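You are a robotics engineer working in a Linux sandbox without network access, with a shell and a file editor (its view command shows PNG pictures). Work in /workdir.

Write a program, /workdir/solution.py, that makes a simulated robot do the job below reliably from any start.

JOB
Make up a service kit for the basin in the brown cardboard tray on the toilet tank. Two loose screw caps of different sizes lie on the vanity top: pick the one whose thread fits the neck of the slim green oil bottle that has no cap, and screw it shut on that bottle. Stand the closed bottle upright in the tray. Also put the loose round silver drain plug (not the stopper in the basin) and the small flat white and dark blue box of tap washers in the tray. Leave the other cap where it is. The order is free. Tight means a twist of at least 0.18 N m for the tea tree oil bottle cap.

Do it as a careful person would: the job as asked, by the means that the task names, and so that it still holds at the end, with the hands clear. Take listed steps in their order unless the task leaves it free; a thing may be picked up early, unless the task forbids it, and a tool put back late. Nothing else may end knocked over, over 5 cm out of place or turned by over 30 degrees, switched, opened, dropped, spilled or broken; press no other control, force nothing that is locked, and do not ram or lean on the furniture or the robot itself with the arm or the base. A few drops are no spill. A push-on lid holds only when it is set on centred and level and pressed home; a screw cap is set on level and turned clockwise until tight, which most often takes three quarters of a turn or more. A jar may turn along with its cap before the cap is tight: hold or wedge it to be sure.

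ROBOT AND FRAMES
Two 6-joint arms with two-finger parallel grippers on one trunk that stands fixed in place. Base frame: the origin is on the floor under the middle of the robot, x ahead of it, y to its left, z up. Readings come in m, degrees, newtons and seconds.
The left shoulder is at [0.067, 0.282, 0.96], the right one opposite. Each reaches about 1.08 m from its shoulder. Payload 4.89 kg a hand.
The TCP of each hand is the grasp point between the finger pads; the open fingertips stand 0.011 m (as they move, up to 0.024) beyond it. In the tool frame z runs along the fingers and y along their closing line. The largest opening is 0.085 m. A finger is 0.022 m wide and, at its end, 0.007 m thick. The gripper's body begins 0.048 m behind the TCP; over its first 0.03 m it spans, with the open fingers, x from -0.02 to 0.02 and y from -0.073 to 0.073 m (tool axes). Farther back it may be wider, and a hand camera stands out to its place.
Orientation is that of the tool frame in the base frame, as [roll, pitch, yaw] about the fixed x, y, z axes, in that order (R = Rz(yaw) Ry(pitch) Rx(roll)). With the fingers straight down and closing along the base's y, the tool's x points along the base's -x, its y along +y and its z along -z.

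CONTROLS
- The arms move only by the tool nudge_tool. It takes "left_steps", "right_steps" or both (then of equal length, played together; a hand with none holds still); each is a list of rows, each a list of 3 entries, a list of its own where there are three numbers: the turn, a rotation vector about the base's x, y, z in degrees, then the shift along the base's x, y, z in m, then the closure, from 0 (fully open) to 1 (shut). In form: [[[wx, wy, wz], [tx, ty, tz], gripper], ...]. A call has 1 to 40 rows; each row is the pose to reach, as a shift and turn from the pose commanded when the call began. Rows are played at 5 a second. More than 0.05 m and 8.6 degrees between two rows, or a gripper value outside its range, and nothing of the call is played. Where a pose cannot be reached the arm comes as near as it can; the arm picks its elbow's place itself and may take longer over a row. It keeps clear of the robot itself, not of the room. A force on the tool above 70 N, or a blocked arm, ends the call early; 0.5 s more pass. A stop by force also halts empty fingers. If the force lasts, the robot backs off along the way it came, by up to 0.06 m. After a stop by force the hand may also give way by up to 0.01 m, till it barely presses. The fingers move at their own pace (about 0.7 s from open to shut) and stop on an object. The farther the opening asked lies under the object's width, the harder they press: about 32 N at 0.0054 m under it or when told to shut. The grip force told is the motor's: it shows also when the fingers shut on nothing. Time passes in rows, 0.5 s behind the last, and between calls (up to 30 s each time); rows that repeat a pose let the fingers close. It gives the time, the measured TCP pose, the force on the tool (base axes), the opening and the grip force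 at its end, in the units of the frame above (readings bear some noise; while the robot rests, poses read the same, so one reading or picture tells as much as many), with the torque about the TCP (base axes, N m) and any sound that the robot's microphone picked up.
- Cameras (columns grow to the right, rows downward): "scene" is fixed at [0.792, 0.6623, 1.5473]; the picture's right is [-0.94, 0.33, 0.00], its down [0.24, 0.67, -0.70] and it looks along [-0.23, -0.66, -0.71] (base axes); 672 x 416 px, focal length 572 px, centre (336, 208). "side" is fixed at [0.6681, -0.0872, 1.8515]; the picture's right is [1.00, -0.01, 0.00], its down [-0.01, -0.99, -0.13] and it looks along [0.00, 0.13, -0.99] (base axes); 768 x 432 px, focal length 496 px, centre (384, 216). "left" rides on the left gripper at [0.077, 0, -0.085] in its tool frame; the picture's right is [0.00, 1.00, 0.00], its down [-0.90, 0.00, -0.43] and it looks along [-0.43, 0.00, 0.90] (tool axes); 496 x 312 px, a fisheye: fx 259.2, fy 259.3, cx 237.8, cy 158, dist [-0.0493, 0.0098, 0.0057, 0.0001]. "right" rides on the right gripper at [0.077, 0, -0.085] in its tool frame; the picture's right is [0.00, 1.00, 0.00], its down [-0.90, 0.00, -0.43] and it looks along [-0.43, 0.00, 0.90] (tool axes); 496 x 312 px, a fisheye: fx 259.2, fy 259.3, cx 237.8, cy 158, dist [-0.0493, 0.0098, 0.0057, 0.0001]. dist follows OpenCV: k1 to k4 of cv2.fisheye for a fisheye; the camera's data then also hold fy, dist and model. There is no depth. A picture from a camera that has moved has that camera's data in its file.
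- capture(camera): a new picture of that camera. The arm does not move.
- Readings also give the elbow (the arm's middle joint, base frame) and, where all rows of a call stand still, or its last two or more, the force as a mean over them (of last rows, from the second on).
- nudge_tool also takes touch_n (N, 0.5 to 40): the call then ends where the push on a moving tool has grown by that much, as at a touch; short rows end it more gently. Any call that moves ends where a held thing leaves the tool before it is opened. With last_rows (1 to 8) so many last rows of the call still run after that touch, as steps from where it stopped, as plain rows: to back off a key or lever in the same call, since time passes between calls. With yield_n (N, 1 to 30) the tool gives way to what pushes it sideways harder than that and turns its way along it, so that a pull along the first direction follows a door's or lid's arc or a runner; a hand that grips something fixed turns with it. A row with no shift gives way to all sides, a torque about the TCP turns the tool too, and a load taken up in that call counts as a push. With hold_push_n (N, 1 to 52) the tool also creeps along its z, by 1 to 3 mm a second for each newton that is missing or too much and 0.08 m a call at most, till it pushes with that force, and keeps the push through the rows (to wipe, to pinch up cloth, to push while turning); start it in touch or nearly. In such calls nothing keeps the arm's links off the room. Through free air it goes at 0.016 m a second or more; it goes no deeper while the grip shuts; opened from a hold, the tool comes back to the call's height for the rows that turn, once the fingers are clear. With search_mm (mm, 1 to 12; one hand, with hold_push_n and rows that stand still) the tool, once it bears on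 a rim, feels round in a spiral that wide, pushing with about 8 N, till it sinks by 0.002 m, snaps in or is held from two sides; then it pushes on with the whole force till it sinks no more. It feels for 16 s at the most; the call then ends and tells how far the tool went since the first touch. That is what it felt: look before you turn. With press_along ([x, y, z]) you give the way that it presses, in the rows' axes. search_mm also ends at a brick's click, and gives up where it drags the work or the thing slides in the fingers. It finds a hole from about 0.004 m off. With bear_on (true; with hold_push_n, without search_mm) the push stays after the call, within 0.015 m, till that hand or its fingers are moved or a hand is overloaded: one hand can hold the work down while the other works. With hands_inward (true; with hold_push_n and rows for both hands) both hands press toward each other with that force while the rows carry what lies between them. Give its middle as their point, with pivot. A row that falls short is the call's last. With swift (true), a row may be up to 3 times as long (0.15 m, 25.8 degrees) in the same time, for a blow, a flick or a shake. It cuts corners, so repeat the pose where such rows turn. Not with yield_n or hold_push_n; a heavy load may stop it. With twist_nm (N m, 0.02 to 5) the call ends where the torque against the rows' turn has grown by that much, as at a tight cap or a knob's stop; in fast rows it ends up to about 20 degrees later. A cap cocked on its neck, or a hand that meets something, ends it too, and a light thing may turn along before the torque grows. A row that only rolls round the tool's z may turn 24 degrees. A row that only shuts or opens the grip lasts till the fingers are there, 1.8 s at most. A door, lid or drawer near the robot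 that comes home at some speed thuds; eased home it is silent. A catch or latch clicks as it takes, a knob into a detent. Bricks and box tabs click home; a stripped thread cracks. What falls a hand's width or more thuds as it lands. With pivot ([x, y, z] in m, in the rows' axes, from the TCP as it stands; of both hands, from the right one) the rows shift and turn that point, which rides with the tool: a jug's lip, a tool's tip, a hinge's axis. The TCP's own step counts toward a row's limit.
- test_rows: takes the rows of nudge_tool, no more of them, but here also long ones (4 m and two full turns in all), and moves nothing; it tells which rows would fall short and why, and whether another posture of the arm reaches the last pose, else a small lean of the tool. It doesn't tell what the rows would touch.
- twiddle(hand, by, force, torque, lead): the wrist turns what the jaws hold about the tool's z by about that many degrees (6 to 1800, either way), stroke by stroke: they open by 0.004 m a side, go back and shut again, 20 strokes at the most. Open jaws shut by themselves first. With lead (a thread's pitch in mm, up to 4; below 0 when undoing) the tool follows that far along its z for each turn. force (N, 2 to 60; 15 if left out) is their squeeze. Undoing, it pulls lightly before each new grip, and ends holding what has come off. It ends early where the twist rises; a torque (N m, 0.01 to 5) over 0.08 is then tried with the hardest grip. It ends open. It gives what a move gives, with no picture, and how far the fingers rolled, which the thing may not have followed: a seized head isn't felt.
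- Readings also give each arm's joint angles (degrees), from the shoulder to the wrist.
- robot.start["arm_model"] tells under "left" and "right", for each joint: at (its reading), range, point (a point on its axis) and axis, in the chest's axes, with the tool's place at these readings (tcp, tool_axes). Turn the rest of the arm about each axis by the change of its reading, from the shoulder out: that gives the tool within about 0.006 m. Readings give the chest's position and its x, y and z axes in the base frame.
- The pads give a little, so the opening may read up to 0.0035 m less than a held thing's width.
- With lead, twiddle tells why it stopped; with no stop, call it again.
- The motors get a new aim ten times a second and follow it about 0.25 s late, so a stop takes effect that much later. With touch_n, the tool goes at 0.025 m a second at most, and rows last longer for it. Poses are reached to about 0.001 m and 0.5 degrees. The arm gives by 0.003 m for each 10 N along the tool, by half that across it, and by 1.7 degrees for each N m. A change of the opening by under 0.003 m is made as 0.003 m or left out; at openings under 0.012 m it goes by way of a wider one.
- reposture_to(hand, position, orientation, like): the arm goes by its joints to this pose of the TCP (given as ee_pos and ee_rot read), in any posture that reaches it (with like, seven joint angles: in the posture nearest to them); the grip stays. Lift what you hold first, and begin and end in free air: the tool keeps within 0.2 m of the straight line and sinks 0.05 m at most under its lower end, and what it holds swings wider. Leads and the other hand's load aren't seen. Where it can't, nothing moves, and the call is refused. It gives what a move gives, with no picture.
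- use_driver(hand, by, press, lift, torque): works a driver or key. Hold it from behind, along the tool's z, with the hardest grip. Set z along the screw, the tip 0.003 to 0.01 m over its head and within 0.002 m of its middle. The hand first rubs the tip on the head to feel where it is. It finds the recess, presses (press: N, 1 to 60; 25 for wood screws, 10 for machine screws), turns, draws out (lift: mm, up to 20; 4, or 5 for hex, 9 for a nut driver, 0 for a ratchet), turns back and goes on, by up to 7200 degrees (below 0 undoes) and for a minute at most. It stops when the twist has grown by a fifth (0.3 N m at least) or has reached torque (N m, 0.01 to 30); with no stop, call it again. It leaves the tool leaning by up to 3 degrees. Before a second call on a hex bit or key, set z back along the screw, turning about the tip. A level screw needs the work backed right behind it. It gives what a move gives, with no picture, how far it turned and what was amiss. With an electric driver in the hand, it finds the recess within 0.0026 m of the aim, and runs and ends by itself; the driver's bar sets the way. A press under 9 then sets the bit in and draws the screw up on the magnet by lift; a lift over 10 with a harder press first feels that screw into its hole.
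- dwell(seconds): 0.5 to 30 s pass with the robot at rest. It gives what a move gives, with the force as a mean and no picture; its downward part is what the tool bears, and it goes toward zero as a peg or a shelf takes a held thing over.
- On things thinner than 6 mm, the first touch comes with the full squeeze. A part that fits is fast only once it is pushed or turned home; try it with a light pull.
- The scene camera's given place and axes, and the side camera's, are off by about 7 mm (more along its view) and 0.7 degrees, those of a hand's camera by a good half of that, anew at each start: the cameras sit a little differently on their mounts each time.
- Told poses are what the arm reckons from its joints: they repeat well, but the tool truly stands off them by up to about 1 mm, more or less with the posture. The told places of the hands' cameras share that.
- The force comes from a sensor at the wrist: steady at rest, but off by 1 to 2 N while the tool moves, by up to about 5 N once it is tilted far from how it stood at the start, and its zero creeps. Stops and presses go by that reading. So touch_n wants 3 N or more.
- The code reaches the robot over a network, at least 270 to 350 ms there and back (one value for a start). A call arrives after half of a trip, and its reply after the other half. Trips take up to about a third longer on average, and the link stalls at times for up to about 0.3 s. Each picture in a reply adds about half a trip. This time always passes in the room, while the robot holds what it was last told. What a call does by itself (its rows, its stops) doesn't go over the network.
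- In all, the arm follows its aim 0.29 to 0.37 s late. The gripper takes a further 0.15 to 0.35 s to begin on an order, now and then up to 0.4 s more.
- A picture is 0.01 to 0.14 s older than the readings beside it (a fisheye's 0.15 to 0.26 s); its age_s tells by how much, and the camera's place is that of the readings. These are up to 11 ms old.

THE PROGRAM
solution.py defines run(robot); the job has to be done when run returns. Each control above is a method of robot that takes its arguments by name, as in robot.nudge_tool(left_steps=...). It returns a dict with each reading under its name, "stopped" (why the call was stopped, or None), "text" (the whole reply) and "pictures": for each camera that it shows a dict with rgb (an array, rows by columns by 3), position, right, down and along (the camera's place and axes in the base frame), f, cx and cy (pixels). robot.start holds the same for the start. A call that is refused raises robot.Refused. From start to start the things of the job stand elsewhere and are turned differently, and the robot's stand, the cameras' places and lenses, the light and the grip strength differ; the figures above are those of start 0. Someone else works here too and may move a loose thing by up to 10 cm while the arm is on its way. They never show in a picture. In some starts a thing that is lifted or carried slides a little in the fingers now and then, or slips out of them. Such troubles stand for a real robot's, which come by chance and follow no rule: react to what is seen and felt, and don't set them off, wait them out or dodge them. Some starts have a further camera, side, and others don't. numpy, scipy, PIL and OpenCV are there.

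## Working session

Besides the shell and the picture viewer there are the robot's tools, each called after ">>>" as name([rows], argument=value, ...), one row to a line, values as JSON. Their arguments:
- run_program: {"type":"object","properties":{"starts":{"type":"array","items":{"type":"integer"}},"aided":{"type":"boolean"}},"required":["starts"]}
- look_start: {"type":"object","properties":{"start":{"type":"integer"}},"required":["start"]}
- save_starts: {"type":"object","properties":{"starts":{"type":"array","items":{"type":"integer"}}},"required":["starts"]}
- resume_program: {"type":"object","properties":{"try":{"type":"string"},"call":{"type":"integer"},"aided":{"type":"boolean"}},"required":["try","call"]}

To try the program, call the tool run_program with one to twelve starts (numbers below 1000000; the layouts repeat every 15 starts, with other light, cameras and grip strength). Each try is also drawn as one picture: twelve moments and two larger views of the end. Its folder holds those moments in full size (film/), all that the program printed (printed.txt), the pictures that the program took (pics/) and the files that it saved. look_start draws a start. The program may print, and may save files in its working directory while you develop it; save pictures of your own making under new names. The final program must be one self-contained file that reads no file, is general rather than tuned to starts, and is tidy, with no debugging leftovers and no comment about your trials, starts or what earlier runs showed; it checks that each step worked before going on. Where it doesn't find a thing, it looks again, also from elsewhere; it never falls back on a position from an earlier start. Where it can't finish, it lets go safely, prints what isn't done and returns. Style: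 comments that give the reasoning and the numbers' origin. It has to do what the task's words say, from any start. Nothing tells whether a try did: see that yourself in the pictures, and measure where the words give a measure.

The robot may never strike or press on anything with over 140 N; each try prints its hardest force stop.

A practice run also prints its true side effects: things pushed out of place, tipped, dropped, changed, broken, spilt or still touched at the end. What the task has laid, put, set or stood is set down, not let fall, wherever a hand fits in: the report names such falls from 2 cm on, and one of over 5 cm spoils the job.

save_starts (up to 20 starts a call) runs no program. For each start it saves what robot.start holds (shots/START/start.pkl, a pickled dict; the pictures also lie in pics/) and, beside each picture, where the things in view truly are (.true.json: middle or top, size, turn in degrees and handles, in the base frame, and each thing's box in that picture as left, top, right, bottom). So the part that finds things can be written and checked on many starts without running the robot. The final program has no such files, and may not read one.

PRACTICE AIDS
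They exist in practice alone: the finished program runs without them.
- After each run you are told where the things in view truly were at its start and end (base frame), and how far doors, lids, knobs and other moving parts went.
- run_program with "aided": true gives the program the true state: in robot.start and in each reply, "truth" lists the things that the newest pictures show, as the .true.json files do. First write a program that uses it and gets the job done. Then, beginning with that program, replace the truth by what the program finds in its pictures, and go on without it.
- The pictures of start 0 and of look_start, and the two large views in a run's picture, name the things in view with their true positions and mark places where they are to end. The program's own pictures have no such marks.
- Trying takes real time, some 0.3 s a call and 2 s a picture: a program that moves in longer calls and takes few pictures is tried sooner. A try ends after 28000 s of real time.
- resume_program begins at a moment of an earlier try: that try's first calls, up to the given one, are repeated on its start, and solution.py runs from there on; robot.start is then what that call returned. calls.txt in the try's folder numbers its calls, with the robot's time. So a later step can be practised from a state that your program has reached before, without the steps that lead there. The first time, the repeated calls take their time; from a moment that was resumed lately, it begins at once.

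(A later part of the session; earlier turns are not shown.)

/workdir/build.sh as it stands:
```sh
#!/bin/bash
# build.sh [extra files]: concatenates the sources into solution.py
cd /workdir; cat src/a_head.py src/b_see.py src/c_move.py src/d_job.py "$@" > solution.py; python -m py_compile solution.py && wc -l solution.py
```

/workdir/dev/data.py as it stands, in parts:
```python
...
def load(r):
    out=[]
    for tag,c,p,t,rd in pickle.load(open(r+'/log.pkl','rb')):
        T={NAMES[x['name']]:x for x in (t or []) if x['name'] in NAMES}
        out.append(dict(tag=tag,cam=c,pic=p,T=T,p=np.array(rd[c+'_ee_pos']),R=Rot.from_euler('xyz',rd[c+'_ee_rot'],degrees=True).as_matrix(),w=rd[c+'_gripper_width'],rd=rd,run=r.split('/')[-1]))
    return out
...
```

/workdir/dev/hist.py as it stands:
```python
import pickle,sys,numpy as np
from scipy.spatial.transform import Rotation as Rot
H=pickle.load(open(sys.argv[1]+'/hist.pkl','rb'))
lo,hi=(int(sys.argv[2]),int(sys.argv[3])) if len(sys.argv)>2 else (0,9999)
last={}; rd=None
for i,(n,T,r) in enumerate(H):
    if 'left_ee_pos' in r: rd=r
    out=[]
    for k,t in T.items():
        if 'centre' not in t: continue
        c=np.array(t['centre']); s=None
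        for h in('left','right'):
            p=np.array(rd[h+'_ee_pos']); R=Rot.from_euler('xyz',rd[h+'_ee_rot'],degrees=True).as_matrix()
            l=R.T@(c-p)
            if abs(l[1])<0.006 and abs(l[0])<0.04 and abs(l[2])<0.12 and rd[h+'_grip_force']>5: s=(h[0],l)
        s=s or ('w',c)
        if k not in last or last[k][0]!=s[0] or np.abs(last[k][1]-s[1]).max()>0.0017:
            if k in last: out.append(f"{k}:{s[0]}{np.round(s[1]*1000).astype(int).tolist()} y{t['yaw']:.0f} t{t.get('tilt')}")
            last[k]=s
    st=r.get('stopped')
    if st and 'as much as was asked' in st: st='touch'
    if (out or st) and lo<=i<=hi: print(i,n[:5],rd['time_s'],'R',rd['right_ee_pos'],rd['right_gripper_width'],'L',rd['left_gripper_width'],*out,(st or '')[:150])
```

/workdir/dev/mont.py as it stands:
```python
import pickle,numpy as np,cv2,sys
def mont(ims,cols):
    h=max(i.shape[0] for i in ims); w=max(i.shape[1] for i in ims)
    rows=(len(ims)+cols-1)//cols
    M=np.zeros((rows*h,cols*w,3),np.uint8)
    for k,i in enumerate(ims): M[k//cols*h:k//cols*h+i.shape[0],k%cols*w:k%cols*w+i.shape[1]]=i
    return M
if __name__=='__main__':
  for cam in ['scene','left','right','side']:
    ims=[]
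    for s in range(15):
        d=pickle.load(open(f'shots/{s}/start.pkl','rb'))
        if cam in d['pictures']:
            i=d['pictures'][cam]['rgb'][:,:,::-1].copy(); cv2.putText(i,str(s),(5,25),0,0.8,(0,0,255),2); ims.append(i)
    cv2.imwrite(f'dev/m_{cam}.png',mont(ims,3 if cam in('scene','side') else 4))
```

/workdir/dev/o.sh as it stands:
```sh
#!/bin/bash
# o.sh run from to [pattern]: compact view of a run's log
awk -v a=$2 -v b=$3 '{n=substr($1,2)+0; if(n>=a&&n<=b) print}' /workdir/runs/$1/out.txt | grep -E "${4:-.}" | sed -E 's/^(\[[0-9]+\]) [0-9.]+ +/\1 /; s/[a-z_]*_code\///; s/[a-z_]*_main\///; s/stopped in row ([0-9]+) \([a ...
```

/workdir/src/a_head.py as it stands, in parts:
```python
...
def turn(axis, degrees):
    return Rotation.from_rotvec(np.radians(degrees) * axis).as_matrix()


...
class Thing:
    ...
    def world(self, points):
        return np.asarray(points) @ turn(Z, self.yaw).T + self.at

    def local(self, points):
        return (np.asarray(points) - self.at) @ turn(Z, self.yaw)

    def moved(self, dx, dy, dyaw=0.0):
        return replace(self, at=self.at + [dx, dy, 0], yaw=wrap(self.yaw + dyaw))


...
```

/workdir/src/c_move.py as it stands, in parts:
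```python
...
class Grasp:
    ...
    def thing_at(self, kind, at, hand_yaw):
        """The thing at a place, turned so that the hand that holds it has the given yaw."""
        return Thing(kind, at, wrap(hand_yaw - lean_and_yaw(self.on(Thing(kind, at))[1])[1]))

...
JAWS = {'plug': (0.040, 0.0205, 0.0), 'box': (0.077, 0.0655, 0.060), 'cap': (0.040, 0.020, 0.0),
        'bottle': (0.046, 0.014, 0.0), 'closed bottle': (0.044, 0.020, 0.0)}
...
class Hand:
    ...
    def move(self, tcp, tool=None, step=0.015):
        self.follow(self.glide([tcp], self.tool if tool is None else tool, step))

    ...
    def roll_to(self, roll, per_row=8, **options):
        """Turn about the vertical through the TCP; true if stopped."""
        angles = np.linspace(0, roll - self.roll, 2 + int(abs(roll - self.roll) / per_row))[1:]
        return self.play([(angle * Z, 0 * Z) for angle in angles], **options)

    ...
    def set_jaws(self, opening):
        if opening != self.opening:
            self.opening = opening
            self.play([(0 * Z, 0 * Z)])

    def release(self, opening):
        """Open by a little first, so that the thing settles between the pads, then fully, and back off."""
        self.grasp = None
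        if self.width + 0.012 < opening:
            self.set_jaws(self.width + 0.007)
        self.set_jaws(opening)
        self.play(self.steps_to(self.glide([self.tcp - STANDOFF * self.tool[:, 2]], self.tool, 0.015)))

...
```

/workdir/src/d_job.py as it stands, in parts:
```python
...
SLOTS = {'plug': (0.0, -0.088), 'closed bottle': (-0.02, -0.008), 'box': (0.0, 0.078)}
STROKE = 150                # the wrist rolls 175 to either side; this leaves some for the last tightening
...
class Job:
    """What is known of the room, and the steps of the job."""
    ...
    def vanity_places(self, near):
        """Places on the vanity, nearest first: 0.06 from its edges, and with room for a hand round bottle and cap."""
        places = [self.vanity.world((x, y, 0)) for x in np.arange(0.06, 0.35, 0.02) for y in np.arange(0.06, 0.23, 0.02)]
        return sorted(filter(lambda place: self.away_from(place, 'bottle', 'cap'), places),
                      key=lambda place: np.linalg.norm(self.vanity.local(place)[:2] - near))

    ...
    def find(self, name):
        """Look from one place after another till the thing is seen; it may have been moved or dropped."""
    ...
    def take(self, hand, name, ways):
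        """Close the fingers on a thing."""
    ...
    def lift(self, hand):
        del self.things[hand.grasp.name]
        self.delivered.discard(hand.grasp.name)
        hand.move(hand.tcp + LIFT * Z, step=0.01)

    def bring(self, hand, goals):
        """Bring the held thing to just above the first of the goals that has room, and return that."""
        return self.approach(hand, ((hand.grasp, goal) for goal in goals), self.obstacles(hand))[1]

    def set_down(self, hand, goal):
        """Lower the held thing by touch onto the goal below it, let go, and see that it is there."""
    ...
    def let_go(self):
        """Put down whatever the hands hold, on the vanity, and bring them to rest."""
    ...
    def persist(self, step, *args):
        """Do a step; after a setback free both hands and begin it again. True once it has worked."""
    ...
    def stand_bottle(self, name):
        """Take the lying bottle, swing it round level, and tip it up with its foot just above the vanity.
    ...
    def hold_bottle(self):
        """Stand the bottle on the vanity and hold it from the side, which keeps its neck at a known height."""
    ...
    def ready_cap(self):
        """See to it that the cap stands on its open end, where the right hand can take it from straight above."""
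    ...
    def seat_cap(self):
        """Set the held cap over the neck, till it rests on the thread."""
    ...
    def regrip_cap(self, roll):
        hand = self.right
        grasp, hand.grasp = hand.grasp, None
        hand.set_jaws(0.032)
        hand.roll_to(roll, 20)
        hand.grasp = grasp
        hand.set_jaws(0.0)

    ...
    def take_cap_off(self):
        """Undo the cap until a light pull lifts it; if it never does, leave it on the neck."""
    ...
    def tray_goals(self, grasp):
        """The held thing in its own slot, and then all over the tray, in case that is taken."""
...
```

```bash
cd /workdir && W=180 dev/o.sh 027_start101 33 135 "spot [^w].*: [a-z]|PRINT|held|STOP|feel|test|lift" | cut -c1-190; python dev/hist.py runs/027_start101 30 130 | cut -c1-170 | head -40
```

```text
[33] r e/ready_bottle/roll_clear/feel n8 ['touch_n'] p[0.6227,0.2334,0.8197] r[-180.0,0.0,142.3] w0.0459 F[-0.4,0.3,0.7] Tz0.02 j78.0 
[34] r e/ready_bottle/roll_clear/feel n10 ['touch_n'] p[0.5936,0.1953,0.8201] r[179.9,0.0,142.3] w0.0459 F[-0.3,0.5,0.2] Tz0.0 j77.3 
[36] spot lying bottle: lying bottle [0.6116,0.1953,0.78] -37 q[0.86,1.0] err[2.6,-1.7]
[42] spot lying bottle: lying bottle [0.6103,0.1959,0.78] -38 q[0.84,1.0] err[1.3,-1.1]
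[44] l _bottle/stand_bottle/take/feel n8 ['touch_n'] p[0.6083,0.1975,0.8075] r[-180.0,-40.0,142.4] w0.0465 F[1.8,-2.4,-0.5] Tz-0.08 j-17.7 
[47] l /hold_bottle/stand_bottle/lift n4  p[0.608,0.1977,0.8378] r[-180.0,-40.0,142.4] w0.0267 F[1.6,-2.4,-2.1] Tz-0.12 j-17.7 
[49] l iment/hold_bottle/stand_bottle n19  p[0.5847,0.1715,0.8376] r[179.7,-40.0,175.7] w0.0 F[0.9,-1.8,-1.7] Tz-0.16 j4.7 STOP6 the held thing left the tool
[49] PRINT Setback: the bottle slipped out.
[54] spot lying bottle: lying bottle [0.5829,0.1491,0.78] -24 q[0.91,1.0] err[1.9,-0.9]
[54] spot cap: cap [0.4811,0.0987,0.78] -0 q[1.0,1.0] err[1.1,-1.3]
[60] spot lying bottle: lying bottle [0.5819,0.149,0.78] -24 q[0.85,1.0] err[0.9,-1.0]
[62] l _bottle/stand_bottle/take/feel n8 ['touch_n'] p[0.5789,0.1501,0.8078] r[-179.9,-40.0,156.0] w0.0459 F[1.3,-2.3,-0.8] Tz-0.15 j-5.9 
[65] l /hold_bottle/stand_bottle/lift n4  p[0.5785,0.1501,0.837] r[-179.9,-40.0,156.0] w0.0279 F[1.1,-3.0,-2.0] Tz-0.25 j-5.9 
[68] held bottle q0.94 mid[-8.3,-0.0,4.1] was[-11.5,-0.0,8.3] swing-3.9 true mid[-10.8,-0.4,9.1] tilt0
[70] l tle/stand_bottle/set_down/feel n9 ['touch_n'] p[0.5769,0.1679,0.8514] r[179.9,46.3,-179.8] w0.0276 F[-1.0,0.7,3.0] Tz-0.09 j12.9 STOP5 touch
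[74] spot lying bottle: bottle [0.5875,0.168,0.78] 1 q[0.82,1.0] err[1.5,0.0]
[77] spot lying bottle: bottle [0.5869,0.1708,0.78] 1 q[0.8,1.0] err[0.9,2.8]
[79] l periment/hold_bottle/take/feel n8 ['touch_n'] p[0.5899,0.1812,0.8537] r[178.6,-80.0,-103.8] w0.0456 F[-3.2,-0.2,1.5] Tz0.44 j18.7 
[85] spot cap: cap [0.4814,0.0999,0.78] -0 q[1.0,1.0] err[1.4,-0.1]
[87] r experiment/take/feel n8 ['touch_n'] p[0.4808,0.0997,0.8083] r[179.6,0.0,-140.3] w0.04 F[-1.0,0.6,0.5] Tz0.01 j-0.4 
[90] r experiment/lift n4  p[0.4813,0.1004,0.8374] r[179.6,0.0,-140.3] w0.0195 F[-0.2,0.8,-0.3] Tz-0.03 j-0.4 
[93] held cap q0.25 mid[-0.1,0.0,10.8] was[0.0,0.0,18.0] swing-0.0 true mid[-0.1,-0.2,-26.3] tilt2
[93] PRINT Setback: the cap has slid in the fingers.
[96] r let_go/put_aside/set_down/feel n12 ['touch_n'] p[0.6649,0.1086,0.803] r[179.8,0.0,-179.6] w0.0177 F[-0.5,0.4,0.9] Tz0.0 j31.1 STOP9 touch
[100] spot cap: cap [0.6654,0.1088,0.78] 0 q[1.0,1.0] err[1.4,-0.2]
[110] spot lying bottle: bottle [0.5867,0.1709,0.78] 1 q[0.79,1.0] err[0.7,2.9]
[112] l periment/hold_bottle/take/feel n8 ['touch_n'] p[0.5899,0.1812,0.8541] r[179.9,-79.8,-104.9] w0.0465 F[-2.5,-0.3,1.3] Tz0.33 j18.9 
[117] spot cap: cap [0.6654,0.1087,0.78] -0 q[1.0,1.0] err[1.4,-0.3]
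[119] r experiment/take/feel n8 ['touch_n'] p[0.6655,0.1091,0.8087] r[-179.6,0.0,-163.2] w0.0403 F[-0.9,0.2,1.0] Tz0.0 j14.9 
[122] r experiment/lift n4  p[0.6653,0.109,0.8381] r[-179.6,0.0,-163.2] w0.0205 F[-1.0,-0.4,-0.3] Tz-0.02 j14.9 
[125] held cap q1.00 mid[-0.0,0.0,16.2] was[0.0,0.0,18.0] swing-0.0 true mid[0.6,-0.9,17.3] tilt1
[128] r experiment/seat_cap/feel n5 ['touch_n'] p[0.5859,0.1686,0.9398] r[179.8,-0.1,8.5] w0.0195 F[-0.8,0.5,1.4] Tz-0.01 j-150.0 STOP5 touch
34 nudge 206.4 R [0.5936, 0.1953, 0.8201] 0.0459 L 0.0853 bot:w[609, 197, 794] y52 t90 
46 nudge 228.6 R [0.5203, -0.2002, 1.0495] 0.0459 L 0.0267 bot:l[-9, 0, 10] y52 t90 
49 nudge 232.9 R [0.5203, -0.2002, 1.0495] 0.0459 L 0.0 bot:w[584, 156, 794] y-114 t90 stopped in row 6 (left hand): the held thing left the tool; the commanded pose is n
50 test_ 232.9 R [0.5203, -0.2002, 1.0495] 0.0459 L 0.0 bot:w[581, 150, 794] y-114 t90 
64 nudge 260.8 R [0.5208, -0.2, 1.0496] 0.0853 L 0.0279 bot:l[-11, 0, 9] y-114 t90 
70 nudge 271.2 R [0.5209, -0.2001, 1.0496] 0.0853 L 0.0276 touch
71 nudge 272.9 R [0.5208, -0.2, 1.0496] 0.0853 L 0.0347 bot:w[585, 169, 853] y-22 t1 
81 nudge 293.6 R [0.5208, -0.2, 1.0496] 0.0853 L 0.0276 bot:l[2, 0, 14] y-23 t0 
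89 nudge 306.9 R [0.4816, 0.1005, 0.8082] 0.0195 L 0.0276 cap:r[2, 1, 18] y-90 t0 
92 nudge 315.5 R [0.5931, 0.126, 0.9737] 0.0177 L 0.0276 cap:r[0, 0, -26] y69 t2 
96 nudge 325.9 R [0.6649, 0.1086, 0.803] 0.0177 L 0.0276 touch
97 nudge 327.6 R [0.6644, 0.1079, 0.8043] 0.0245 L 0.0276 cap:w[664, 109, 790] y-120 t0 
103 nudge 338.9 R [0.5201, -0.1998, 1.0499] 0.0403 L 0.0344 bot:w[586, 168, 852] y-23 t0 
114 nudge 362.9 R [0.5201, -0.1998, 1.0499] 0.0403 L 0.0276 bot:l[1, 0, 14] y-23 t0 
121 nudge 374.5 R [0.6655, 0.1091, 0.8087] 0.0205 L 0.0276 cap:r[1, 0, 19] y-119 t0 
124 nudge 382.9 R [0.5936, 0.1262, 0.9733] 0.0195 L 0.0276 cap:r[1, -1, 16] y65 t1 
126 nudge 385.2 R [0.5856, 0.1685, 0.9633] 0.0195 L 0.0276 bot:r[0, 2, 110] y-23 t0 
127 nudge 386.5 R [0.5857, 0.1685, 0.9581] 0.0195 L 0.0276 bot:r[0, 0, 105] y-23 t0 
128 nudge 388.6 R [0.5859, 0.1686, 0.9398] 0.0195 L 0.0276 bot:r[0, 0, 87] y-23 t1 touch
```

```bash
cd /workdir && cat > dev/exp6.py <<'E'

def experiment(robot):
    job = Job(robot); R, L = job.right, job.left
    rng = np.random.default_rng(int(1e4 * abs(sum(robot.start['right_ee_pos']) + robot.start['pictures']['right']['position'][0])))
    job.persist(job.get_bearings)
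    job.persist(job.deliver, 'plug')
    job.tray = job.tray.moved(-0.02, -0.05, 5); job.things['plug'] = job.things['plug'].moved(-0.02, -0.05)
    find0 = job.find
    print('STAGE tray', job.persist(job.deliver, 'box'), job.tray.at)
    # B: bottle stood at an awkward place
    def awkward():
        job.find('bottle'); job.stand_bottle('bottle')
        job.take(L, 'bottle', L.top_grasps); job.lift(L)
        place = job.vanity.world([(0.12, 0.06, 0), (0.30, 0.07, 0), (0.06, 0.21, 0)][rng.integers(3)])
        job.set_down(L, job.bring(L, (L.grasp.thing_at('bottle', place, y) for y in (0, -45, 45, -90))))
        print('STAGE stood at', job.vanity.local(place))
    job.persist(awkward)
    # C: cap on, off and on with short strokes
    def onoff():
        job.ready_cap(); job.hold_bottle(); job.take(R, 'cap', job.cap_grasps); job.lift(R); job.seat_cap()
        R.roll_to(30, hold_push_n=5, twist_nm=0.15)
        job.regrip_cap(STROKE)
        print('STAGE stop', R.roll_to(-STROKE + 10, hold_push_n=5, twist_nm=0.15), R.roll)
        job.take_cap_off()
        print('STAGE off', R.tcp, R.grasp is not None)
        job.let_go()
    job.persist(onoff)
    print('STAGE closed', job.persist(job.close_bottle))
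    def drop(where):
        if L.grasp: L.release(JAWS['bottle'][0])
        if not R.grasp:
            job.find('closed bottle'); job.take(R, 'closed bottle', R.top_grasps)
        job.lift(R)
        job.bring(R, where())
        a = rng.uniform(-40, 40) + rng.choice([90, -90] if where is tray else [0])
        R.move(R.tcp - 0.01 * Z, turn(turn(Z, a)[:, 1], -14) @ R.tool)
        R.grasp = None; R.set_jaws(0.06); R.move(R.tcp + 0.03 * Z); R.set_jaws(0.044)
        job.let_go()
    top = lambda: (R.grasp.thing_at('closed bottle', p, 0) for p in job.vanity_places((0.2, 0.1)))
    tray = lambda: job.tray_goals(R.grasp)
    for where in (top, tray):
        job.persist(drop, where)
        print('STAGE dropped', robot.T['bot'].get('centre'))
        print('STAGE delivered', job.persist(job.deliver, 'closed bottle'))
    print('STAGE end', [job.persist(job.deliver, n) for n in SLOTS])
    job.let_go()
E
./build.sh dev/tail.py dev/exp6.py
```

```text
1604 solution.py
```

>>> run_program(starts=[0,1,2], aided=true)

```text
start 0: the program ran to its end; ended at 1569 s after 802 calls; force stops 0; side effects: none; picture: runs/028_start0/film.png
truly, at the start (base frame, m): tea tree oil bottle middle [0.508, 0.18, 0.794], turned -90.0 degrees; plug middle [0.647, 0.173, 0.793], turned 110.0 degrees; bulb tray top [0.875, -0.2, 0.723], turned -90.0 degrees; tap washer box middle [0.765, 0.18, 0.792], turned -90.0 degrees; mouthwash bottle cap middle [0.46, 0.24, 0.79], turned -90.0 degrees; tea tree oil bottle cap middle [0.48, 0.15, 0.79], turned -90.0 degrees; nail remover bottle cap middle [0.856, 0.181, 0.906], turned -90.0 degrees; serum bottle cap middle [0.887, 0.178, 0.947], turned -90.0 degrees; face wash tube middle [0.863, 0.242, 0.869],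 turned -98.0 degrees; body mist can cap middle [0.926, 0.255, 1.011], turned -110.0 degrees; body mist can button middle [0.926, 0.255, 1.011], slid to -0.0 (shut 0.0, open 0.003); body mist can cap middle [0.928, 0.212, 1.006], turned -110.0 degrees; body mist can button middle [0.928, 0.212, 1.009], slid to -0.0 (shut 0.0, open 0.003); nail remover bottle middle [0.856, 0.181, 0.847], turned -90.0 degrees; soap dispenser pump middle [0.919, 0.358, 0.925], slid to -0.0 (shut 0.0, open 0.014); argan oil bottle cap middle [0.866, 0.092, 0.941], turned -90.0 degrees
truly, at the end (base frame, m): tea tree oil bottle middle [0.827, -0.235, 0.737], turned -6.0 degrees; plug middle [0.88, -0.289, 0.737], turned 72.0 degrees; bulb tray top [0.876, -0.202, 0.723], turned -90.0 degrees; tap washer box middle [0.873, -0.12, 0.736], turned -93.0 degrees; mouthwash bottle cap middle [0.46, 0.24, 0.79], turned -90.0 degrees; right tip-out tray middle [0.457, 0.339, 0.649], turned to -0.0 degrees (shut 0.0, open 42.0); basin cold tap middle [0.882, 0.472, 0.847], turned to 0.0 degrees (shut 0.0, open 80.0); basin stopper middle [0.675, 0.54, 0.66], slid to 0.0 (shut 0.0, open 0.01); tea tree oil bottle cap middle [0.82, -0.303, 0.737], turned -7.0 degrees
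truly, parts that move: body mist can button slides from 0 (shut) to 3 (open) mm: -0 at the start, -0 to -0 on the way, -0 at the end; soap dispenser pump slides from 0 (shut) to 14 (open) mm: -0 at the start, -0 to -0 on the way, -0 at the end; right tip-out tray turns from 0 (shut) to 42 (open) degrees: -0 at the start, -0 to -0 on the way, -0 at the end; basin cold tap turns from 0 (shut) to 80 (open) degrees: 0 at the start, 0 to 0 on the way, 0 at the end; basin stopper slides from 0 (shut) to 10 (open) mm: 0 at the start, 0 to 0 on the way, 0 at the end; flush lever turns from 0 (shut) to 35 (open) degrees: -0 at the start, -0 to -0 on the way, -0 at the end; face wash tube flip lid turns from 0 (shut) to 150 (open) degrees: -0 at the start, -0 to -0 on the way, -0 at the end
[60] STAGE tray True [ 0.87517787 -0.20112153  0.723     ]
[103] Setback: the bottle is not where it should be.
[112] Setback: the right hand fell short.
[114] While letting go: the right hand fell short.
[121] Setback: the right hand fell short.
[123] While letting go: the right hand fell short.
[132] Setback: the right hand fell short.
[134] While letting go: the right hand fell short.
[141] Setback: the right hand fell short.
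[143] While letting go: the right hand fell short.
[150] Setback: the right hand fell short.
[152] While letting go: the right hand fell short.
[159] Setback: the right hand fell short.
[161] While letting go: the right hand fell short.
[191] STAGE stop True 12.639497162020584
[198] STAGE off [0.441  0.3083 0.9688] True
[231] Setback: the cap has slid in the fingers.
[262] Setback: the cap slipped out.
[316] Setback: the cap has slid in the fingers.
[318] While letting go: the cap slipped out.
[365] Setback: there is no room for the right hand.
[395] Setback: the cap is not where it should be.
[421] Setback: the cap has slid in the fingers.
[476] STAGE closed True
[490] STAGE dropped [0.552, 0.205, 0.794]
[536] STAGE delivered True
[556] STAGE dropped [0.827, -0.235, 0.737]
[571] Setback: there is no room for the right hand.
[588] Setback: there is no room for the right hand.
[605] Setback: there is no room for the right hand.
[622] Setback: there is no room for the right hand.
[639] Setback: there is no room for the right hand.
[656] Setback: there is no room for the right hand.
[673] Setback: there is no room for the right hand.
[675] STAGE delivered False
[693] Setback: there is no room for the right hand.
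[710] Setback: there is no room for the right hand.
[727] Setback: there is no room for the right hand.
[744] Setback: there is no room for the right hand.
[761] Setback: there is no room for the right hand.
[778] Setback: there is no room for the right hand.
[795] Setback: there is no room for the right hand.
[800] STAGE end [True, False, True]

start 1: the program ran to its end; ended at 740 s after 403 calls; force stops 1, the hardest at 70 N; side effects: none; picture: runs/028_start1/film.png
truly, at the start (base frame, m): tea tree oil bottle middle [0.508, 0.18, 0.794], turned -90.0 degrees; plug middle [0.66, 0.242, 0.793], turned 125.0 degrees; bulb tray top [0.875, -0.2, 0.723], turned -90.0 degrees; tap washer box middle [0.765, 0.18, 0.792], turned -90.0 degrees; mouthwash bottle cap middle [0.46, 0.24, 0.79], turned -90.0 degrees; tea tree oil bottle cap middle [0.48, 0.15, 0.79], turned -90.0 degrees; bulb tray middle [0.875, -0.2, 0.737], turned -90.0 degrees; toilet tank lid middle [0.876, -0.293, 0.698], turned -90.0 degrees; argan oil bottle cap middle [0.866, 0.092, 0.941], turned -90.0 degrees; aloe gel bottle cap middle [0.902, 0.081, 0.967], turned -90.0 degrees; flush lever middle [0.766, -0.111, 0.64], turned to -0.0 degrees (shut 0.0, open 35.0); argan oil bottle middle [0.866, 0.092, 0.872], turned -90.0 degrees; nail remover bottle cap middle [0.856, 0.181, 0.906], turned -90.0 degrees; bath jug middle [0.886, -0.477, 0.782], turned 145.0 degrees; aloe gel bottle middle [0.902, 0.081, 0.88], turned -90.0 degrees; face wash tube middle [0.863, 0.242, 0.869], turned -98.0 degrees
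truly, at the end (base frame, m): tea tree oil bottle middle [0.854, -0.208, 0.796], turned -57.0 degrees; plug middle [0.876, -0.288, 0.737], turned 86.0 degrees; bulb tray top [0.875, -0.2, 0.723], turned -90.0 degrees; tap washer box middle [0.881, -0.118, 0.736], turned -85.0 degrees; mouthwash bottle cap middle [0.46, 0.24, 0.79], turned -90.0 degrees; tea tree oil bottle cap middle [0.854, -0.208, 0.864], turned 137.0 degrees; right tip-out tray middle [0.457, 0.339, 0.649], turned to -0.0 degrees (shut 0.0, open 42.0); basin cold tap middle [0.882, 0.472, 0.847], turned to 0.0 degrees (shut 0.0, open 80.0); basin stopper middle [0.675, 0.54, 0.66], slid to 0.0 (shut 0.0, open 0.01)
truly, parts that move: flush lever turns from 0 (shut) to 35 (open) degrees: -0 at the start, -0 to -0 on the way, -0 at the end; basin cold tap turns from 0 (shut) to 80 (open) degrees: 0 at the start, 0 to 0 on the way, 0 at the end; basin stopper slides from 0 (shut) to 10 (open) mm: 0 at the start, 0 to 0 on the way, 0 at the end; body mist can button slides from 0 (shut) to 3 (open) mm: -0 at the start, -0 to -0 on the way, -0 at the end; face wash tube flip lid turns from 0 (shut) to 150 (open) degrees: -0 at the start, -0 to -0 on the way, -0 at the end; soap dispenser pump slides from 0 (shut) to 14 (open) mm: -0 at the start, -0 to -0 on the way, -0 at the end; right tip-out tray turns from 0 (shut) to 42 (open) degrees: -0 at the start, -0 to -0 on the way, -0 at the end
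[61] STAGE tray True [ 0.87437315 -0.2006392   0.723     ]
[103] STAGE stood at [0.12 0.06 0.  ]
[151] STAGE stop True 13.666328500898489
[158] STAGE off [0.5825 0.2187 0.9682] True
[229] STAGE closed True
[243] STAGE dropped [0.577, 0.29, 0.794]
[305] STAGE delivered True
[325] STAGE dropped [0.837, -0.166, 0.737]
[392] STAGE delivered True
[401] STAGE end [True, True, True]

start 2: the program ran to its end; ended at 1234 s after 715 calls; force stops 0; side effects: none; picture: runs/028_start2/film.png
truly, at the start (base frame, m): tea tree oil bottle middle [0.458, 0.13, 0.794], turned -90.0 degrees; plug middle [0.596, 0.092, 0.793], turned -34.0 degrees; bulb tray top [0.825, -0.25, 0.723], turned -90.0 degrees; tap washer box middle [0.715, 0.13, 0.792], turned -90.0 degrees; soap dispenser pump middle [0.869, 0.308, 0.925], slid to -0.0 (shut 0.0, open 0.014); basin cold tap middle [0.832, 0.422, 0.847], turned to 0.0 degrees (shut 0.0, open 80.0); body mist can button middle [0.876, 0.205, 1.011], slid to -0.0 (shut 0.0, open 0.003); body mist can cap middle [0.876, 0.205, 1.011], turned -110.0 degrees; pop-up drain rod middle [0.858, 0.49, 0.864], slid to -0.0 (shut 0.0, open 0.03); face wash tube middle [0.813, 0.192, 0.869], turned -98.0 degrees; soap dispenser middle [0.872, 0.298, 0.841], turned -160.0 degrees; body mist can middle [0.876, 0.205, 0.893], turned -110.0 degrees; nail remover bottle cap middle [0.806, 0.131, 0.906], turned -90.0 degrees; body mist can button middle [0.878, 0.162, 1.009], slid to -0.0 (shut 0.0, open 0.003); body mist can cap middle [0.878, 0.162, 1.006], turned -110.0 degrees; serum bottle cap middle [0.837, 0.128, 0.947], turned -90.0 degrees
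truly, at the end (base frame, m): tea tree oil bottle middle [0.806, -0.23, 0.759], turned 0.0 degrees; plug middle [0.827, -0.339, 0.737], turned -67.0 degrees; bulb tray top [0.825, -0.25, 0.723], turned -90.0 degrees; tap washer box middle [0.825, -0.173, 0.736], turned -90.0 degrees; tea tree oil bottle cap middle [0.8, -0.167, 0.78], turned -171.0 degrees; mouthwash bottle cap middle [0.41, 0.19, 0.79], turned -90.0 degrees; basin cold tap middle [0.832, 0.422, 0.847], turned to 0.0 degrees (shut 0.0, open 80.0); argan oil bottle cap middle [0.816, 0.042, 0.941], turned -90.0 degrees; basin hot tap middle [0.832, 0.558, 0.847], turned to 0.0 degrees (shut 0.0, open 80.0); pop-up drain rod middle [0.858, 0.49, 0.864], slid to -0.0 (shut 0.0, open 0.03); basin stopper middle [0.625, 0.49, 0.66], slid to 0.0 (shut 0.0, open 0.01); aloe gel bottle cap middle [0.852, 0.031, 0.967], turned -90.0 degrees; body spray middle [0.678, 0.816, 0.904], turned -94.0 degrees; soap dispenser pump middle [0.869, 0.308, 0.925], slid to -0.0 (shut 0.0, open 0.014); toothbrush middle [0.781, 0.736, 0.865], turned -124.0 degrees; argan oil bottle middle [0.816, 0.042, 0.872], turned -90.0 degrees
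truly, parts that move: soap dispenser pump slides from 0 (shut) to 14 (open) mm: -0 at the start, -0 to -0 on the way, -0 at the end; basin cold tap turns from 0 (shut) to 80 (open) degrees: 0 at the start, 0 to 0 on the way, 0 at the end; body mist can button slides from 0 (shut) to 3 (open) mm: -0 at the start, -0 to -0 on the way, -0 at the end; pop-up drain rod slides from 0 (shut) to 30 (open) mm: -0 at the start, -0 to -0 on the way, -0 at the end; basin hot tap turns from 0 (shut) to 80 (open) degrees: 0 at the start, 0 to 0 on the way, 0 at the end; basin stopper slides from 0 (shut) to 10 (open) mm: 0 at the start, 0 to 0 on the way, 0 at the end; flush lever turns from 0 (shut) to 35 (open) degrees: -0 at the start, -0 to -0 on the way, -0 at the end; face wash tube flip lid turns from 0 (shut) to 150 (open) degrees: -0 at the start, -0 to -0 on the way, -0 at the end
[61] STAGE tray True [ 0.82470129 -0.24946975  0.723     ]
[103] STAGE stood at [0.12 0.06 0.  ]
[113] Setback: the bottle slipped out.
[167] STAGE stop True 14.938919391782838
[174] STAGE off [0.536  0.1686 0.968 ] True
[233] STAGE closed True
[247] STAGE dropped [0.518, 0.135, 0.794]
[293] STAGE delivered True
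[313] STAGE dropped [0.806, -0.23, 0.759]
[328] Setback: the closed bottle is not where it should be.
[345] Setback: the closed bottle is not where it should be.
[362] Setback: the closed bottle is not where it should be.
[379] Setback: the closed bottle is not where it should be.
[396] Setback: the closed bottle is not where it should be.
[413] Setback: the closed bottle is not where it should be.
[430] Setback: the closed bottle is not where it should be.
[432] STAGE delivered False
[450] Setback: the closed bottle is not where it should be.
[467] Setback: the closed bottle is not where it should be.
[484] Setback: the closed bottle is not where it should be.
[501] Setback: the closed bottle is not where it should be.
[518] Setback: the closed bottle is not where it should be.
[535] Setback: the closed bottle is not where it should be.
[552] Setback: the closed bottle is not where it should be.
[575] Setback: the box is not to be seen.
[598] Setback: the box is not to be seen.
[621] Setback: the box is not to be seen.
[644] Setback: the box is not to be seen.
[667] Setback: the box is not to be seen.
[690] Setback: the box is not to be seen.
[713] Setback: the box is not to be seen.
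[715] STAGE end [True, False, False]
```

```bash
cd /workdir; grep -n -E "STOP|stopped in" runs/028_start1/out.txt | grep -v -E "as much as|changed" | cut -c1-330; echo; W=190 dev/o.sh 028_start0 96 116
```

```text
131:[112] 196.5 l noff/hold_bottle/take/set_jaws n1  p[0.5254, 0.1571, 0.9341] r[-179.7, 0.0, 164.8] w0.0145 F[0.6, 0.0, -0.9] Tz0.0 j-0.4 stopped in row 1 (left hand): the force on the tool passed its limit at 70 N (the readings
169:[146] 260.4 r experiment/onoff/seat_cap n2 ['hold_push_n', 'search_mm'] p[0.5821, 0.2182, 0.9407] r[-179.8, 0.2, 11.3] w0.02 F[-0.4, -0.7, 2.0] Tz0.01 j-150.0 stopped in row 2 (right hand): it sank and bears again, or is held from two sides; the com
174:[151] 274.8 r experiment/onoff/roll_to n37 ['hold_push_n', 'twist_nm'] p[0.5827, 0.2189, 0.9358] r[-180.0, 0.1, -124.9] w0.0197 F[0.1, -0.4, 1.3] Tz-0.15 j-13.7 stopped in row 20 (right hand): the torque grew by the amount asked; the commanded pose is
220:[194] 372.9 r experiment/seat_cap n2 ['hold_push_n', 'search_mm'] p[0.5825, 0.2183, 0.9412] r[180.0, -0.5, 11.6] w0.0209 F[-0.1, -0.6, 1.8] Tz0.01 j-150.2 stopped in row 2 (right hand): it sank and bears again, or is held from two sides; the com
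222:[198] 385.2 r experiment/screw_cap/roll_to n37 ['hold_push_n', 'twist_nm'] p[0.5829, 0.2183, 0.9377] r[179.9, -0.7, 102.0] w0.0197 F[0.0, -0.3, 1.7] Tz-0.17 j119.2 stopped in row 35 (right hand): the torque grew by the amount asked; the commanded pose is

[96] pic#23 left experiment/awkward/set_down
[96] held bottle q0.70 mid[-6.2,0.0,76.1] was[0.0,0.0,80.5] swing-8.5 true mid[1.1,-0.4,80.9] tilt1
[97] l experiment/awkward/set_down n2  p[0.4664,0.3085,0.9635] r[-180.0,-8.2,-179.8] w0.0141 F[-1.0,-0.8,-1.7] Tz-0.02 j-2.8 
[98] l periment/awkward/set_down/feel n13 ['touch_n'] p[0.4667,0.3087,0.9333] r[-180.0,-8.2,-179.8] w0.0141 F[-0.6,-0.5,0.8] Tz0.01 j-2.8 STOP8 touch
[99] l periment/awkward/set_down/feel n2 ['touch_n'] p[0.4672,0.308,0.9332] r[-180.0,-8.2,-179.8] w0.0141 F[-0.3,-0.3,0.9] Tz0.01 j-2.7 STOP2 touch
[100] l ward/set_down/release/set_jaws n1  p[0.4662,0.3085,0.9335] r[-180.0,-8.2,-179.8] w0.0211 F[0.1,-0.5,-0.7] Tz0.01 j-2.7 
[101] l ward/set_down/release/set_jaws n1  p[0.4661,0.3085,0.9335] r[-180.0,-8.2,-179.8] w0.0464 F[0.2,-0.5,-0.6] Tz0.0 j-2.7 
[102] l iment/awkward/set_down/release n4  p[0.4725,0.3088,0.9779] r[-180.0,-8.2,-179.8] w0.0464 F[-0.3,-0.7,-1.5] Tz-0.01 j-2.7 
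[103] pic#24 left ent/awkward/set_down/see_again
[103] spot lying bottle: None
[103] PRINT Setback: the bottle is not where it should be.
[105] l experiment/let_go/rest/get_to n8  p[0.5006,0.4698,1.0499] r[-179.9,-0.3,-179.8] w0.0464 F[-0.6,-0.8,-0.9] Tz0.0 j-23.9 
[107] r experiment/awkward/find/get_to n15  p[0.5227,0.1597,1.0197] r[-179.8,0.2,-170.1] w0.0851 F[0.3,-0.2,0.0] Tz-0.01 j31.2 
[108] pic#25 right experiment/awkward/find
[108] spot lying bottle: bottle [0.4395,0.3071,0.78] 1 q[0.76,1.0] err[-1.5,-0.9]
[108] spot wide cap: wide cap [0.4582,0.2393,0.78] -0 q[0.81,1.0] err[-1.8,-0.7]
[108] spot cap: cap [0.4802,0.1495,0.78] -0 q[1.0,1.0] err[0.2,-0.5]
[110] r ottle/ready_bottle/rest/get_to n15  p[0.5203,-0.2008,1.0506] r[179.9,-0.3,-179.8] w0.0851 F[0.1,0.1,0.0] Tz-0.01 j10.0 
[112] r ottle/is_free/<genexpr>/get_to n28  p[0.4405,0.3084,0.8766] r[179.7,0.5,-179.8] w0.0851 F[-0.3,0.0,13.4] Tz-0.01 j52.9 
[112] PRINT Setback: the right hand fell short.
[114] r experiment/let_go/rest/get_to n25  p[0.519,-0.2009,1.0427] r[-179.9,-0.5,179.7] w0.0851 F[0.4,0.6,-0.3] Tz-0.01 j10.5 
[114] PRINT While letting go: the right hand fell short.
[116] r experiment/awkward/find/get_to n15  p[0.5228,0.1598,1.0202] r[-179.7,0.0,-170.0] w0.0851 F[-0.2,0.1,0.1] Tz-0.01 j31.1 
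```

```bash
cd /workdir && python dev/hist.py runs/028_start0 160 440 | cut -c1-150 | grep -E "cap:|stopped in" | head -60
```

```text
178 nudge 363.9 R [0.4809, 0.1496, 0.8086] 0.0198 L 0.0275 cap:r[0, -1, 19] y-89 t0 
186 nudge 379.9 R [0.4406, 0.3083, 0.9416] 0.0195 L 0.0275 bot:r[2, 1, 89] y118 t0 stopped in row 2 (right hand): it sank and bears again, or is held 
188 nudge 385.4 R [0.4411, 0.3083, 0.938] 0.0317 L 0.0275 bot:l[1, 0, 12] y117 t0 cap:w[442, 308, 922] y-48 t0 
190 nudge 389.4 R [0.4408, 0.3084, 0.9377] 0.0195 L 0.0275 bot:r[1, 0, 85] y117 t0 cap:r[0, 0, 16] y-47 t0 
191 nudge 394.1 R [0.4409, 0.3085, 0.9362] 0.0195 L 0.0275 stopped in row 19 (right hand): the torque grew by the amount asked; the commanded pose is 
194 nudge 402.0 R [0.4407, 0.3078, 0.9389] 0.0323 L 0.0275 bot:l[0, 0, 12] y117 t0 cap:w[441, 308, 923] y-31 t0 
196 nudge 407.8 R [0.441, 0.3078, 0.9391] 0.0195 L 0.0275 bot:r[1, 0, 86] y117 t0 cap:r[0, 0, 16] y-31 t0 
200 nudge 426.6 R [0.6029, 0.2004, 0.8501] 0.0195 L 0.0275 bot:l[1, 0, 12] y117 t0 cap:r[0, -1, 14] y65 t1 
203 nudge 432.1 R [0.6027, 0.2008, 0.8039] 0.0259 L 0.0275 cap:w[603, 201, 790] y58 t0 
227 nudge 476.9 R [0.6044, 0.2014, 0.8082] 0.0205 L 0.0272 cap:r[2, 0, 18] y58 t0 
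235 nudge 496.9 R [0.6025, 0.2008, 0.808] 0.0262 L 0.0272 cap:w[601, 201, 790] y3 t0 
259 nudge 540.9 R [0.6014, 0.2017, 0.8078] 0.0208 L 0.0272 cap:r[1, 0, 18] y3 t0 
262 nudge 544.8 R [0.5756, 0.2129, 0.8616] 0.0 L 0.0272 cap:w[519, 194, 790] y-100 t87 stopped in row 5 (right hand): the held thing left the tool; th
288 nudge 597.1 R [0.5097, 0.1941, 0.8085] 0.0211 L 0.0461 cap:r[3, -1, 21] y-99 t87 
293 nudge 607.3 R [0.5177, 0.179, 0.8058] 0.0282 L 0.0461 cap:w[505, 179, 790] y-150 t0 
312 nudge 641.4 R [0.5052, 0.1796, 0.8085] 0.0198 L 0.0272 cap:r[1, 0, 19] y-150 t0 
318 nudge 656.9 R [0.5993, 0.2021, 0.8411] 0.0 L 0.0272 cap:w[568, 247, 790] y-118 t88 stopped in row 30 (right hand): the held thing left the tool; t
342 nudge 704.6 R [0.5809, 0.2398, 0.8079] 0.0211 L 0.0461 cap:r[2, 0, 23] y-118 t87 
347 nudge 713.9 R [0.5156, 0.1792, 0.8078] 0.0282 L 0.0461 cap:w[501, 179, 790] y-88 t87 
387 nudge 791.5 R [0.4907, 0.1792, 0.8074] 0.0211 L 0.0461 cap:r[2, 0, 20] y-88 t87 
392 nudge 801.7 R [0.5181, 0.179, 0.8056] 0.0282 L 0.0461 cap:w[506, 179, 790] y-91 t0 
417 nudge 847.2 R [0.5075, 0.18, 0.8083] 0.0198 L 0.0272 cap:r[1, 0, 18] y-91 t0 
425 nudge 867.2 R [0.6026, 0.2007, 0.8084] 0.0272 L 0.0272 cap:w[601, 200, 790] y-133 t0 
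```

```bash
cd /workdir && for r in runs/023* runs/024* runs/028*; do grep -h "held closed\|held bottle" $r/out.txt | sed -E 's/^\[[0-9]+\] [0-9.]+ +//; s/, /,/g' | sed "s|^|${r#runs/} |"; done | sort -k3,3 -s | cut -c1-150; grep "held cap" runs/028_start0/out.txt; grep -E "pic#.*seat_cap" runs/028_start0/out.txt; grep "passed its limit" runs/028_start1/out.txt; python - <<'E'
import pickle
H=pickle.load(open('/workdir/runs/028_start1/hist.pkl','rb'))
print(H[112][2]['stopped'])
E
```

```text
023_start12 held bottle q0.87 mid[-13.3,0.0,10.5] was[-12.3,0.0,8.8] swing0.7 true mid[-12.3,0.7,11.2] tilt1
023_start13 held bottle q0.99 mid[-13.1,-0.0,8.5] was[-12.3,-0.0,8.8] swing1.5 true mid[-12.3,0.5,9.2] tilt0
023_start4 held bottle q1.00 mid[-11.1,-0.0,3.1] was[-11.5,-0.0,8.3] swing0.1 true mid[-12.1,0.0,6.8] tilt0
023_start7 held bottle q0.76 mid[-10.9,-0.0,6.3] was[-12.3,-0.0,8.8] swing-1.3 true mid[-11.9,0.2,9.0] tilt1
024_start100 held bottle q0.99 mid[-12.3,-0.0,6.5] was[-12.3,-0.0,8.8] swing0.0 true mid[-13.0,0.4,9.5] tilt0
024_start102 held bottle q0.84 mid[-12.8,-0.0,7.4] was[-12.3,-0.0,8.8] swing1.6 true mid[-12.8,0.1,9.6] tilt0
024_start103 held bottle q0.98 mid[-12.9,-0.0,7.7] was[-12.3,-0.0,8.8] swing4.2 true mid[-13.0,-0.3,9.5] tilt3
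024_start104 held bottle q0.90 mid[-11.7,-0.0,6.1] was[-12.3,-0.0,8.8] swing-1.0 true mid[-12.4,-0.2,8.3] tilt0
024_start105 held bottle q0.99 mid[-11.6,-0.0,6.9] was[-12.3,-0.0,8.8] swing-0.4 true mid[-11.0,-0.1,8.0] tilt0
024_start106 held bottle q0.97 mid[-13.0,-0.0,7.0] was[-12.3,-0.0,8.8] swing-0.7 true mid[-12.8,-0.8,8.4] tilt0
024_start107 held bottle q0.96 mid[-12.6,0.0,7.8] was[-12.3,0.0,8.8] swing0.3 true mid[-12.9,-0.3,8.1] tilt1
024_start108 held bottle q0.93 mid[-11.8,-0.0,9.5] was[-12.3,-0.0,8.8] swing-0.0 true mid[-12.0,-0.0,9.7] tilt1
024_start109 held bottle q0.99 mid[-10.9,-0.0,6.5] was[-12.3,-0.0,8.8] swing1.4 true mid[-9.9,0.6,9.4] tilt0
024_start110 held bottle q0.99 mid[-11.5,-0.0,4.6] was[-12.3,-0.0,8.8] swing-1.1 true mid[-13.1,-0.7,7.7] tilt0
024_start111 held bottle q0.70 mid[-11.6,0.0,11.9] was[-12.3,0.0,8.8] swing-1.9 true mid[-12.0,-0.6,9.9] tilt1
028_start0 held bottle q0.95 mid[-12.2,-0.0,7.2] was[-12.3,-0.0,8.8] swing-0.1 true mid[-12.2,-0.1,8.1] tilt0
028_start0 held bottle q0.70 mid[-6.2,0.0,76.1] was[0.0,0.0,80.5] swing-8.5 true mid[1.1,-0.4,80.9] tilt1
028_start1 held bottle q0.72 mid[-11.7,0.0,11.5] was[-12.3,0.0,8.8] swing-0.3 true mid[-10.3,0.1,8.9] tilt0
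028_start1 held bottle q0.75 mid[1.1,0.0,80.4] was[0.0,0.0,80.5] swing0.6 true mid[1.6,0.4,81.6] tilt0
028_start1 held bottle q0.81 mid[1.7,0.0,83.2] was[0.0,0.0,80.5] swing1.3 true mid[3.2,0.9,81.4] tilt1
028_start2 held bottle q0.88 mid[-12.3,0.0,7.4] was[-12.3,0.0,8.8] swing1.5 true mid[-12.2,-0.3,8.3] tilt0
028_start2 held bottle q0.69 mid[-0.2,0.0,82.7] was[0.0,0.0,80.5] swing1.0 true mid[1.4,-1.0,80.4] tilt1
028_start2 held bottle q0.76 mid[0.4,0.0,80.2] was[0.0,0.0,80.5] swing0.5 true mid[0.8,-0.7,81.3] tilt0
023_start12 held closed bottle q0.55 mid[-2.4,-0.1,88.4] was[-0.0,-0.1,85.0] swing1.6 true mid[0.4,0.6,84.6] tilt0
023_start13 held closed bottle q0.74 mid[0.9,-0.3,82.8] was[0.4,-0.3,85.8] swing-0.4 true mid[0.6,0.5,85.6] tilt0
023_start4 held closed bottle q0.70 mid[-0.4,-0.1,84.0] was[-0.4,-0.1,85.1] swing-0.3 true mid[-0.4,-0.8,84.6] tilt1
023_start7 held closed bottle q0.71 mid[0.4,-0.6,83.3] was[0.1,-0.6,85.0] swing-0.3 true mid[-0.8,-0.5,85.3] tilt0
024_start100 held closed bottle q0.72 mid[0.9,0.0,84.3] was[-0.3,0.0,84.5] swing0.2 true mid[1.6,-1.0,83.9] tilt1
024_start102 held closed bottle q0.58 mid[-2.4,-0.1,86.7] was[0.1,-0.1,85.3] swing0.8 true mid[-0.7,-0.5,85.1] tilt0
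024_start103 held closed bottle q0.75 mid[1.8,-0.1,84.7] was[1.0,-0.1,85.5] swing-0.6 true mid[0.7,-0.6,85.4] tilt0
024_start104 held closed bottle q0.74 mid[-0.9,0.0,85.4] was[-0.6,0.0,85.4] swing-0.4 true mid[-0.8,-0.3,85.0] tilt0
024_start105 held closed bottle q0.69 mid[0.8,-0.0,83.2] was[0.1,-0.0,85.6] swing-0.9 true mid[-0.6,0.5,85.1] tilt0
024_start106 held closed bottle q0.56 mid[-2.0,-0.1,88.8] was[0.3,-0.1,85.8] swing1.5 true mid[0.7,0.0,85.4] tilt0
024_start107 held closed bottle q0.64 mid[1.0,-0.2,84.2] was[0.3,-0.2,86.0] swing-0.3 true mid[-0.6,0.0,86.0] tilt0
024_start108 held closed bottle q0.72 mid[0.8,0.0,83.4] was[-0.1,0.0,84.3] swing0.0 true mid[1.0,-0.1,85.1] tilt0
024_start109 held closed bottle q0.70 mid[1.9,-0.6,83.4] was[1.2,-0.6,85.7] swing-0.1 true mid[1.0,-0.6,85.8] tilt0
024_start110 held closed bottle q0.74 mid[-0.2,-0.1,84.3] was[0.1,-0.1,84.8] swing0.6 true mid[-0.1,-0.7,84.3] tilt0
024_start111 held closed bottle q0.74 mid[1.1,0.6,82.7] was[-0.6,0.6,85.8] swing0.0 true mid[-0.6,-0.1,86.0] tilt0
028_start0 held closed bottle q0.94 mid[-12.6,0.0,10.5] was[-9.6,0.0,9.9] swing3.2 true mid[-12.0,0.3,9.4] tilt2
028_start0 held closed bottle q0.73 mid[0.8,0.0,84.1] was[0.0,0.0,85.5] swing-0.5 true mid[0.2,-0.5,85.3] tilt0
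028_start1 held closed bottle q0.96 mid[-9.9,0.0,4.2] was[-9.6,0.0,9.9] swing-3.5 true mid[-10.9,0.7,7.8] tilt1
028_start1 held closed bottle q0.69 mid[0.6,0.0,83.7] was[0.0,0.0,85.5] swing-0.2 true mid[-0.2,-0.4,85.8] tilt1
028_start1 held closed bottle q0.90 mid[-10.6,0.0,6.9] was[-9.6,0.0,9.9] swing-3.2 true mid[-11.2,0.1,8.2] tilt1
028_start1 held closed bottle q0.73 mid[1.2,0.0,84.8] was[0.0,0.0,85.5] swing0.8 true mid[1.5,0.4,85.3] tilt0
028_start2 held closed bottle q0.82 mid[-11.5,-0.0,5.9] was[-9.6,-0.0,9.9] swing-0.0 true mid[-12.3,-0.5,8.9] tilt1
028_start2 held closed bottle q0.68 mid[-0.8,0.0,78.4] was[0.0,0.0,85.5] swing2.1 true mid[0.6,-0.5,96.8] tilt1
[182] 371.6    held cap q0.41 mid[-0.0, 0.0, 18.0] was[0.0, 0.0, 18.0] swing-0.0 true mid[1.0, 0.1, 18.3] tilt0
[231] 484.8    held cap q0.36 mid[-0.0, 0.0, 18.8] was[0.0, 0.0, 18.0] swing-0.0 true mid[1.7, 0.2, 17.7] tilt0
[316] 649.1    held cap q0.35 mid[-0.0, 0.0, 18.6] was[0.0, 0.0, 18.0] swing-0.0 true mid[1.1, 0.7, 18.0] tilt1
[421] 855.0    held cap q0.40 mid[0.0, 0.0, 19.4] was[0.0, 0.0, 18.0] swing-0.0 true mid[1.6, 0.4, 18.0] tilt0
[453] 920.1    held cap q0.45 mid[-0.0, 0.0, 18.8] was[0.0, 0.0, 18.0] swing-0.0 true mid[1.9, 0.1, 17.7] tilt1
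[182] 371.6 pic#35 right experiment/onoff/seat_cap
[231] 484.8 pic#41 right experiment/seat_cap
[316] 649.1 pic#57 right experiment/seat_cap
[421] 855.0 pic#78 right experiment/seat_cap
[453] 920.1 pic#84 right experiment/seat_cap
[112] 196.5 l noff/hold_bottle/take/set_jaws n1  p[0.5254, 0.1571, 0.9341] r[-179.7, 0.0, 164.8] w0.0145 F[0.6, 0.0, -0.9] Tz0.0 j-0.4 stopped in row 1 (left hand): the force on the tool passed its limit at 70 N (the readings
stopped in row 1 (left hand): the force on the tool passed its limit at 70 N (the readings are from after the stop); the commanded pose is now the measured one
```

```bash
cd /workdir/dev && python showlog.py ../runs/028_start0/log.pkl 41,57,23,24 1 2; cat showlog.py; grep -E "pic#.*seat_cap" ../runs/027_start101/out.txt; grep -h "held cap" ../runs/02[0-4]*/out.txt | sed -E 's/^\[[0-9]+\] [0-9.]+ +//; s/, /,/g' | awk '{print $3,$4,$8}' | sort | head -12
```

```text
import pickle,sys,cv2,numpy as np
from mont import mont
L=pickle.load(open(sys.argv[1],'rb'))
sel=sys.argv[2].split(',') ; sc=float(sys.argv[3]); cols=int(sys.argv[4])
ims=[]
for k,(tag,c,p,t,r) in enumerate(L):
    if tag in sel or str(k) in sel:
        i=cv2.resize(p['rgb'][:,:,::-1],None,fx=sc,fy=sc,interpolation=cv2.INTER_CUBIC); cv2.putText(i,f'{k} {tag}',(5,25),0,0.8,(0,0,255),2); ims.append(i)
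cv2.imwrite('/workdir/dev/v.png',mont(ims,cols))
[93] 315.5 pic#21 right experiment/seat_cap
[125] 382.9 pic#27 right experiment/seat_cap
q0.24 mid[-0.0,0.0,12.2] mid[-0.9,0.1,-26.7]
q0.51 mid[-0.0,0.0,16.4] mid[0.3,-0.2,17.5]
q0.55 mid[-0.0,0.0,17.8] mid[0.7,-0.4,18.3]
q0.62 mid[-0.0,0.0,16.6] mid[1.0,0.4,17.4]
q0.65 mid[0.0,0.0,19.4] mid[1.1,-0.6,17.9]
q0.67 mid[-0.0,0.0,17.8] mid[1.0,0.2,18.3]
q0.69 mid[-0.0,0.0,16.7] mid[-0.4,0.4,17.9]
q0.77 mid[0.0,0.0,17.3] mid[-0.2,0.1,17.1]
q0.77 mid[0.0,0.0,18.3] mid[1.0,0.1,18.5]
q0.80 mid[0.1,0.0,17.9] mid[1.4,0.1,17.7]
q0.83 mid[0.0,0.0,17.8] mid[0.2,0.2,18.6]
q0.91 mid[-0.1,0.0,18.4] mid[0.9,0.1,17.6]
```

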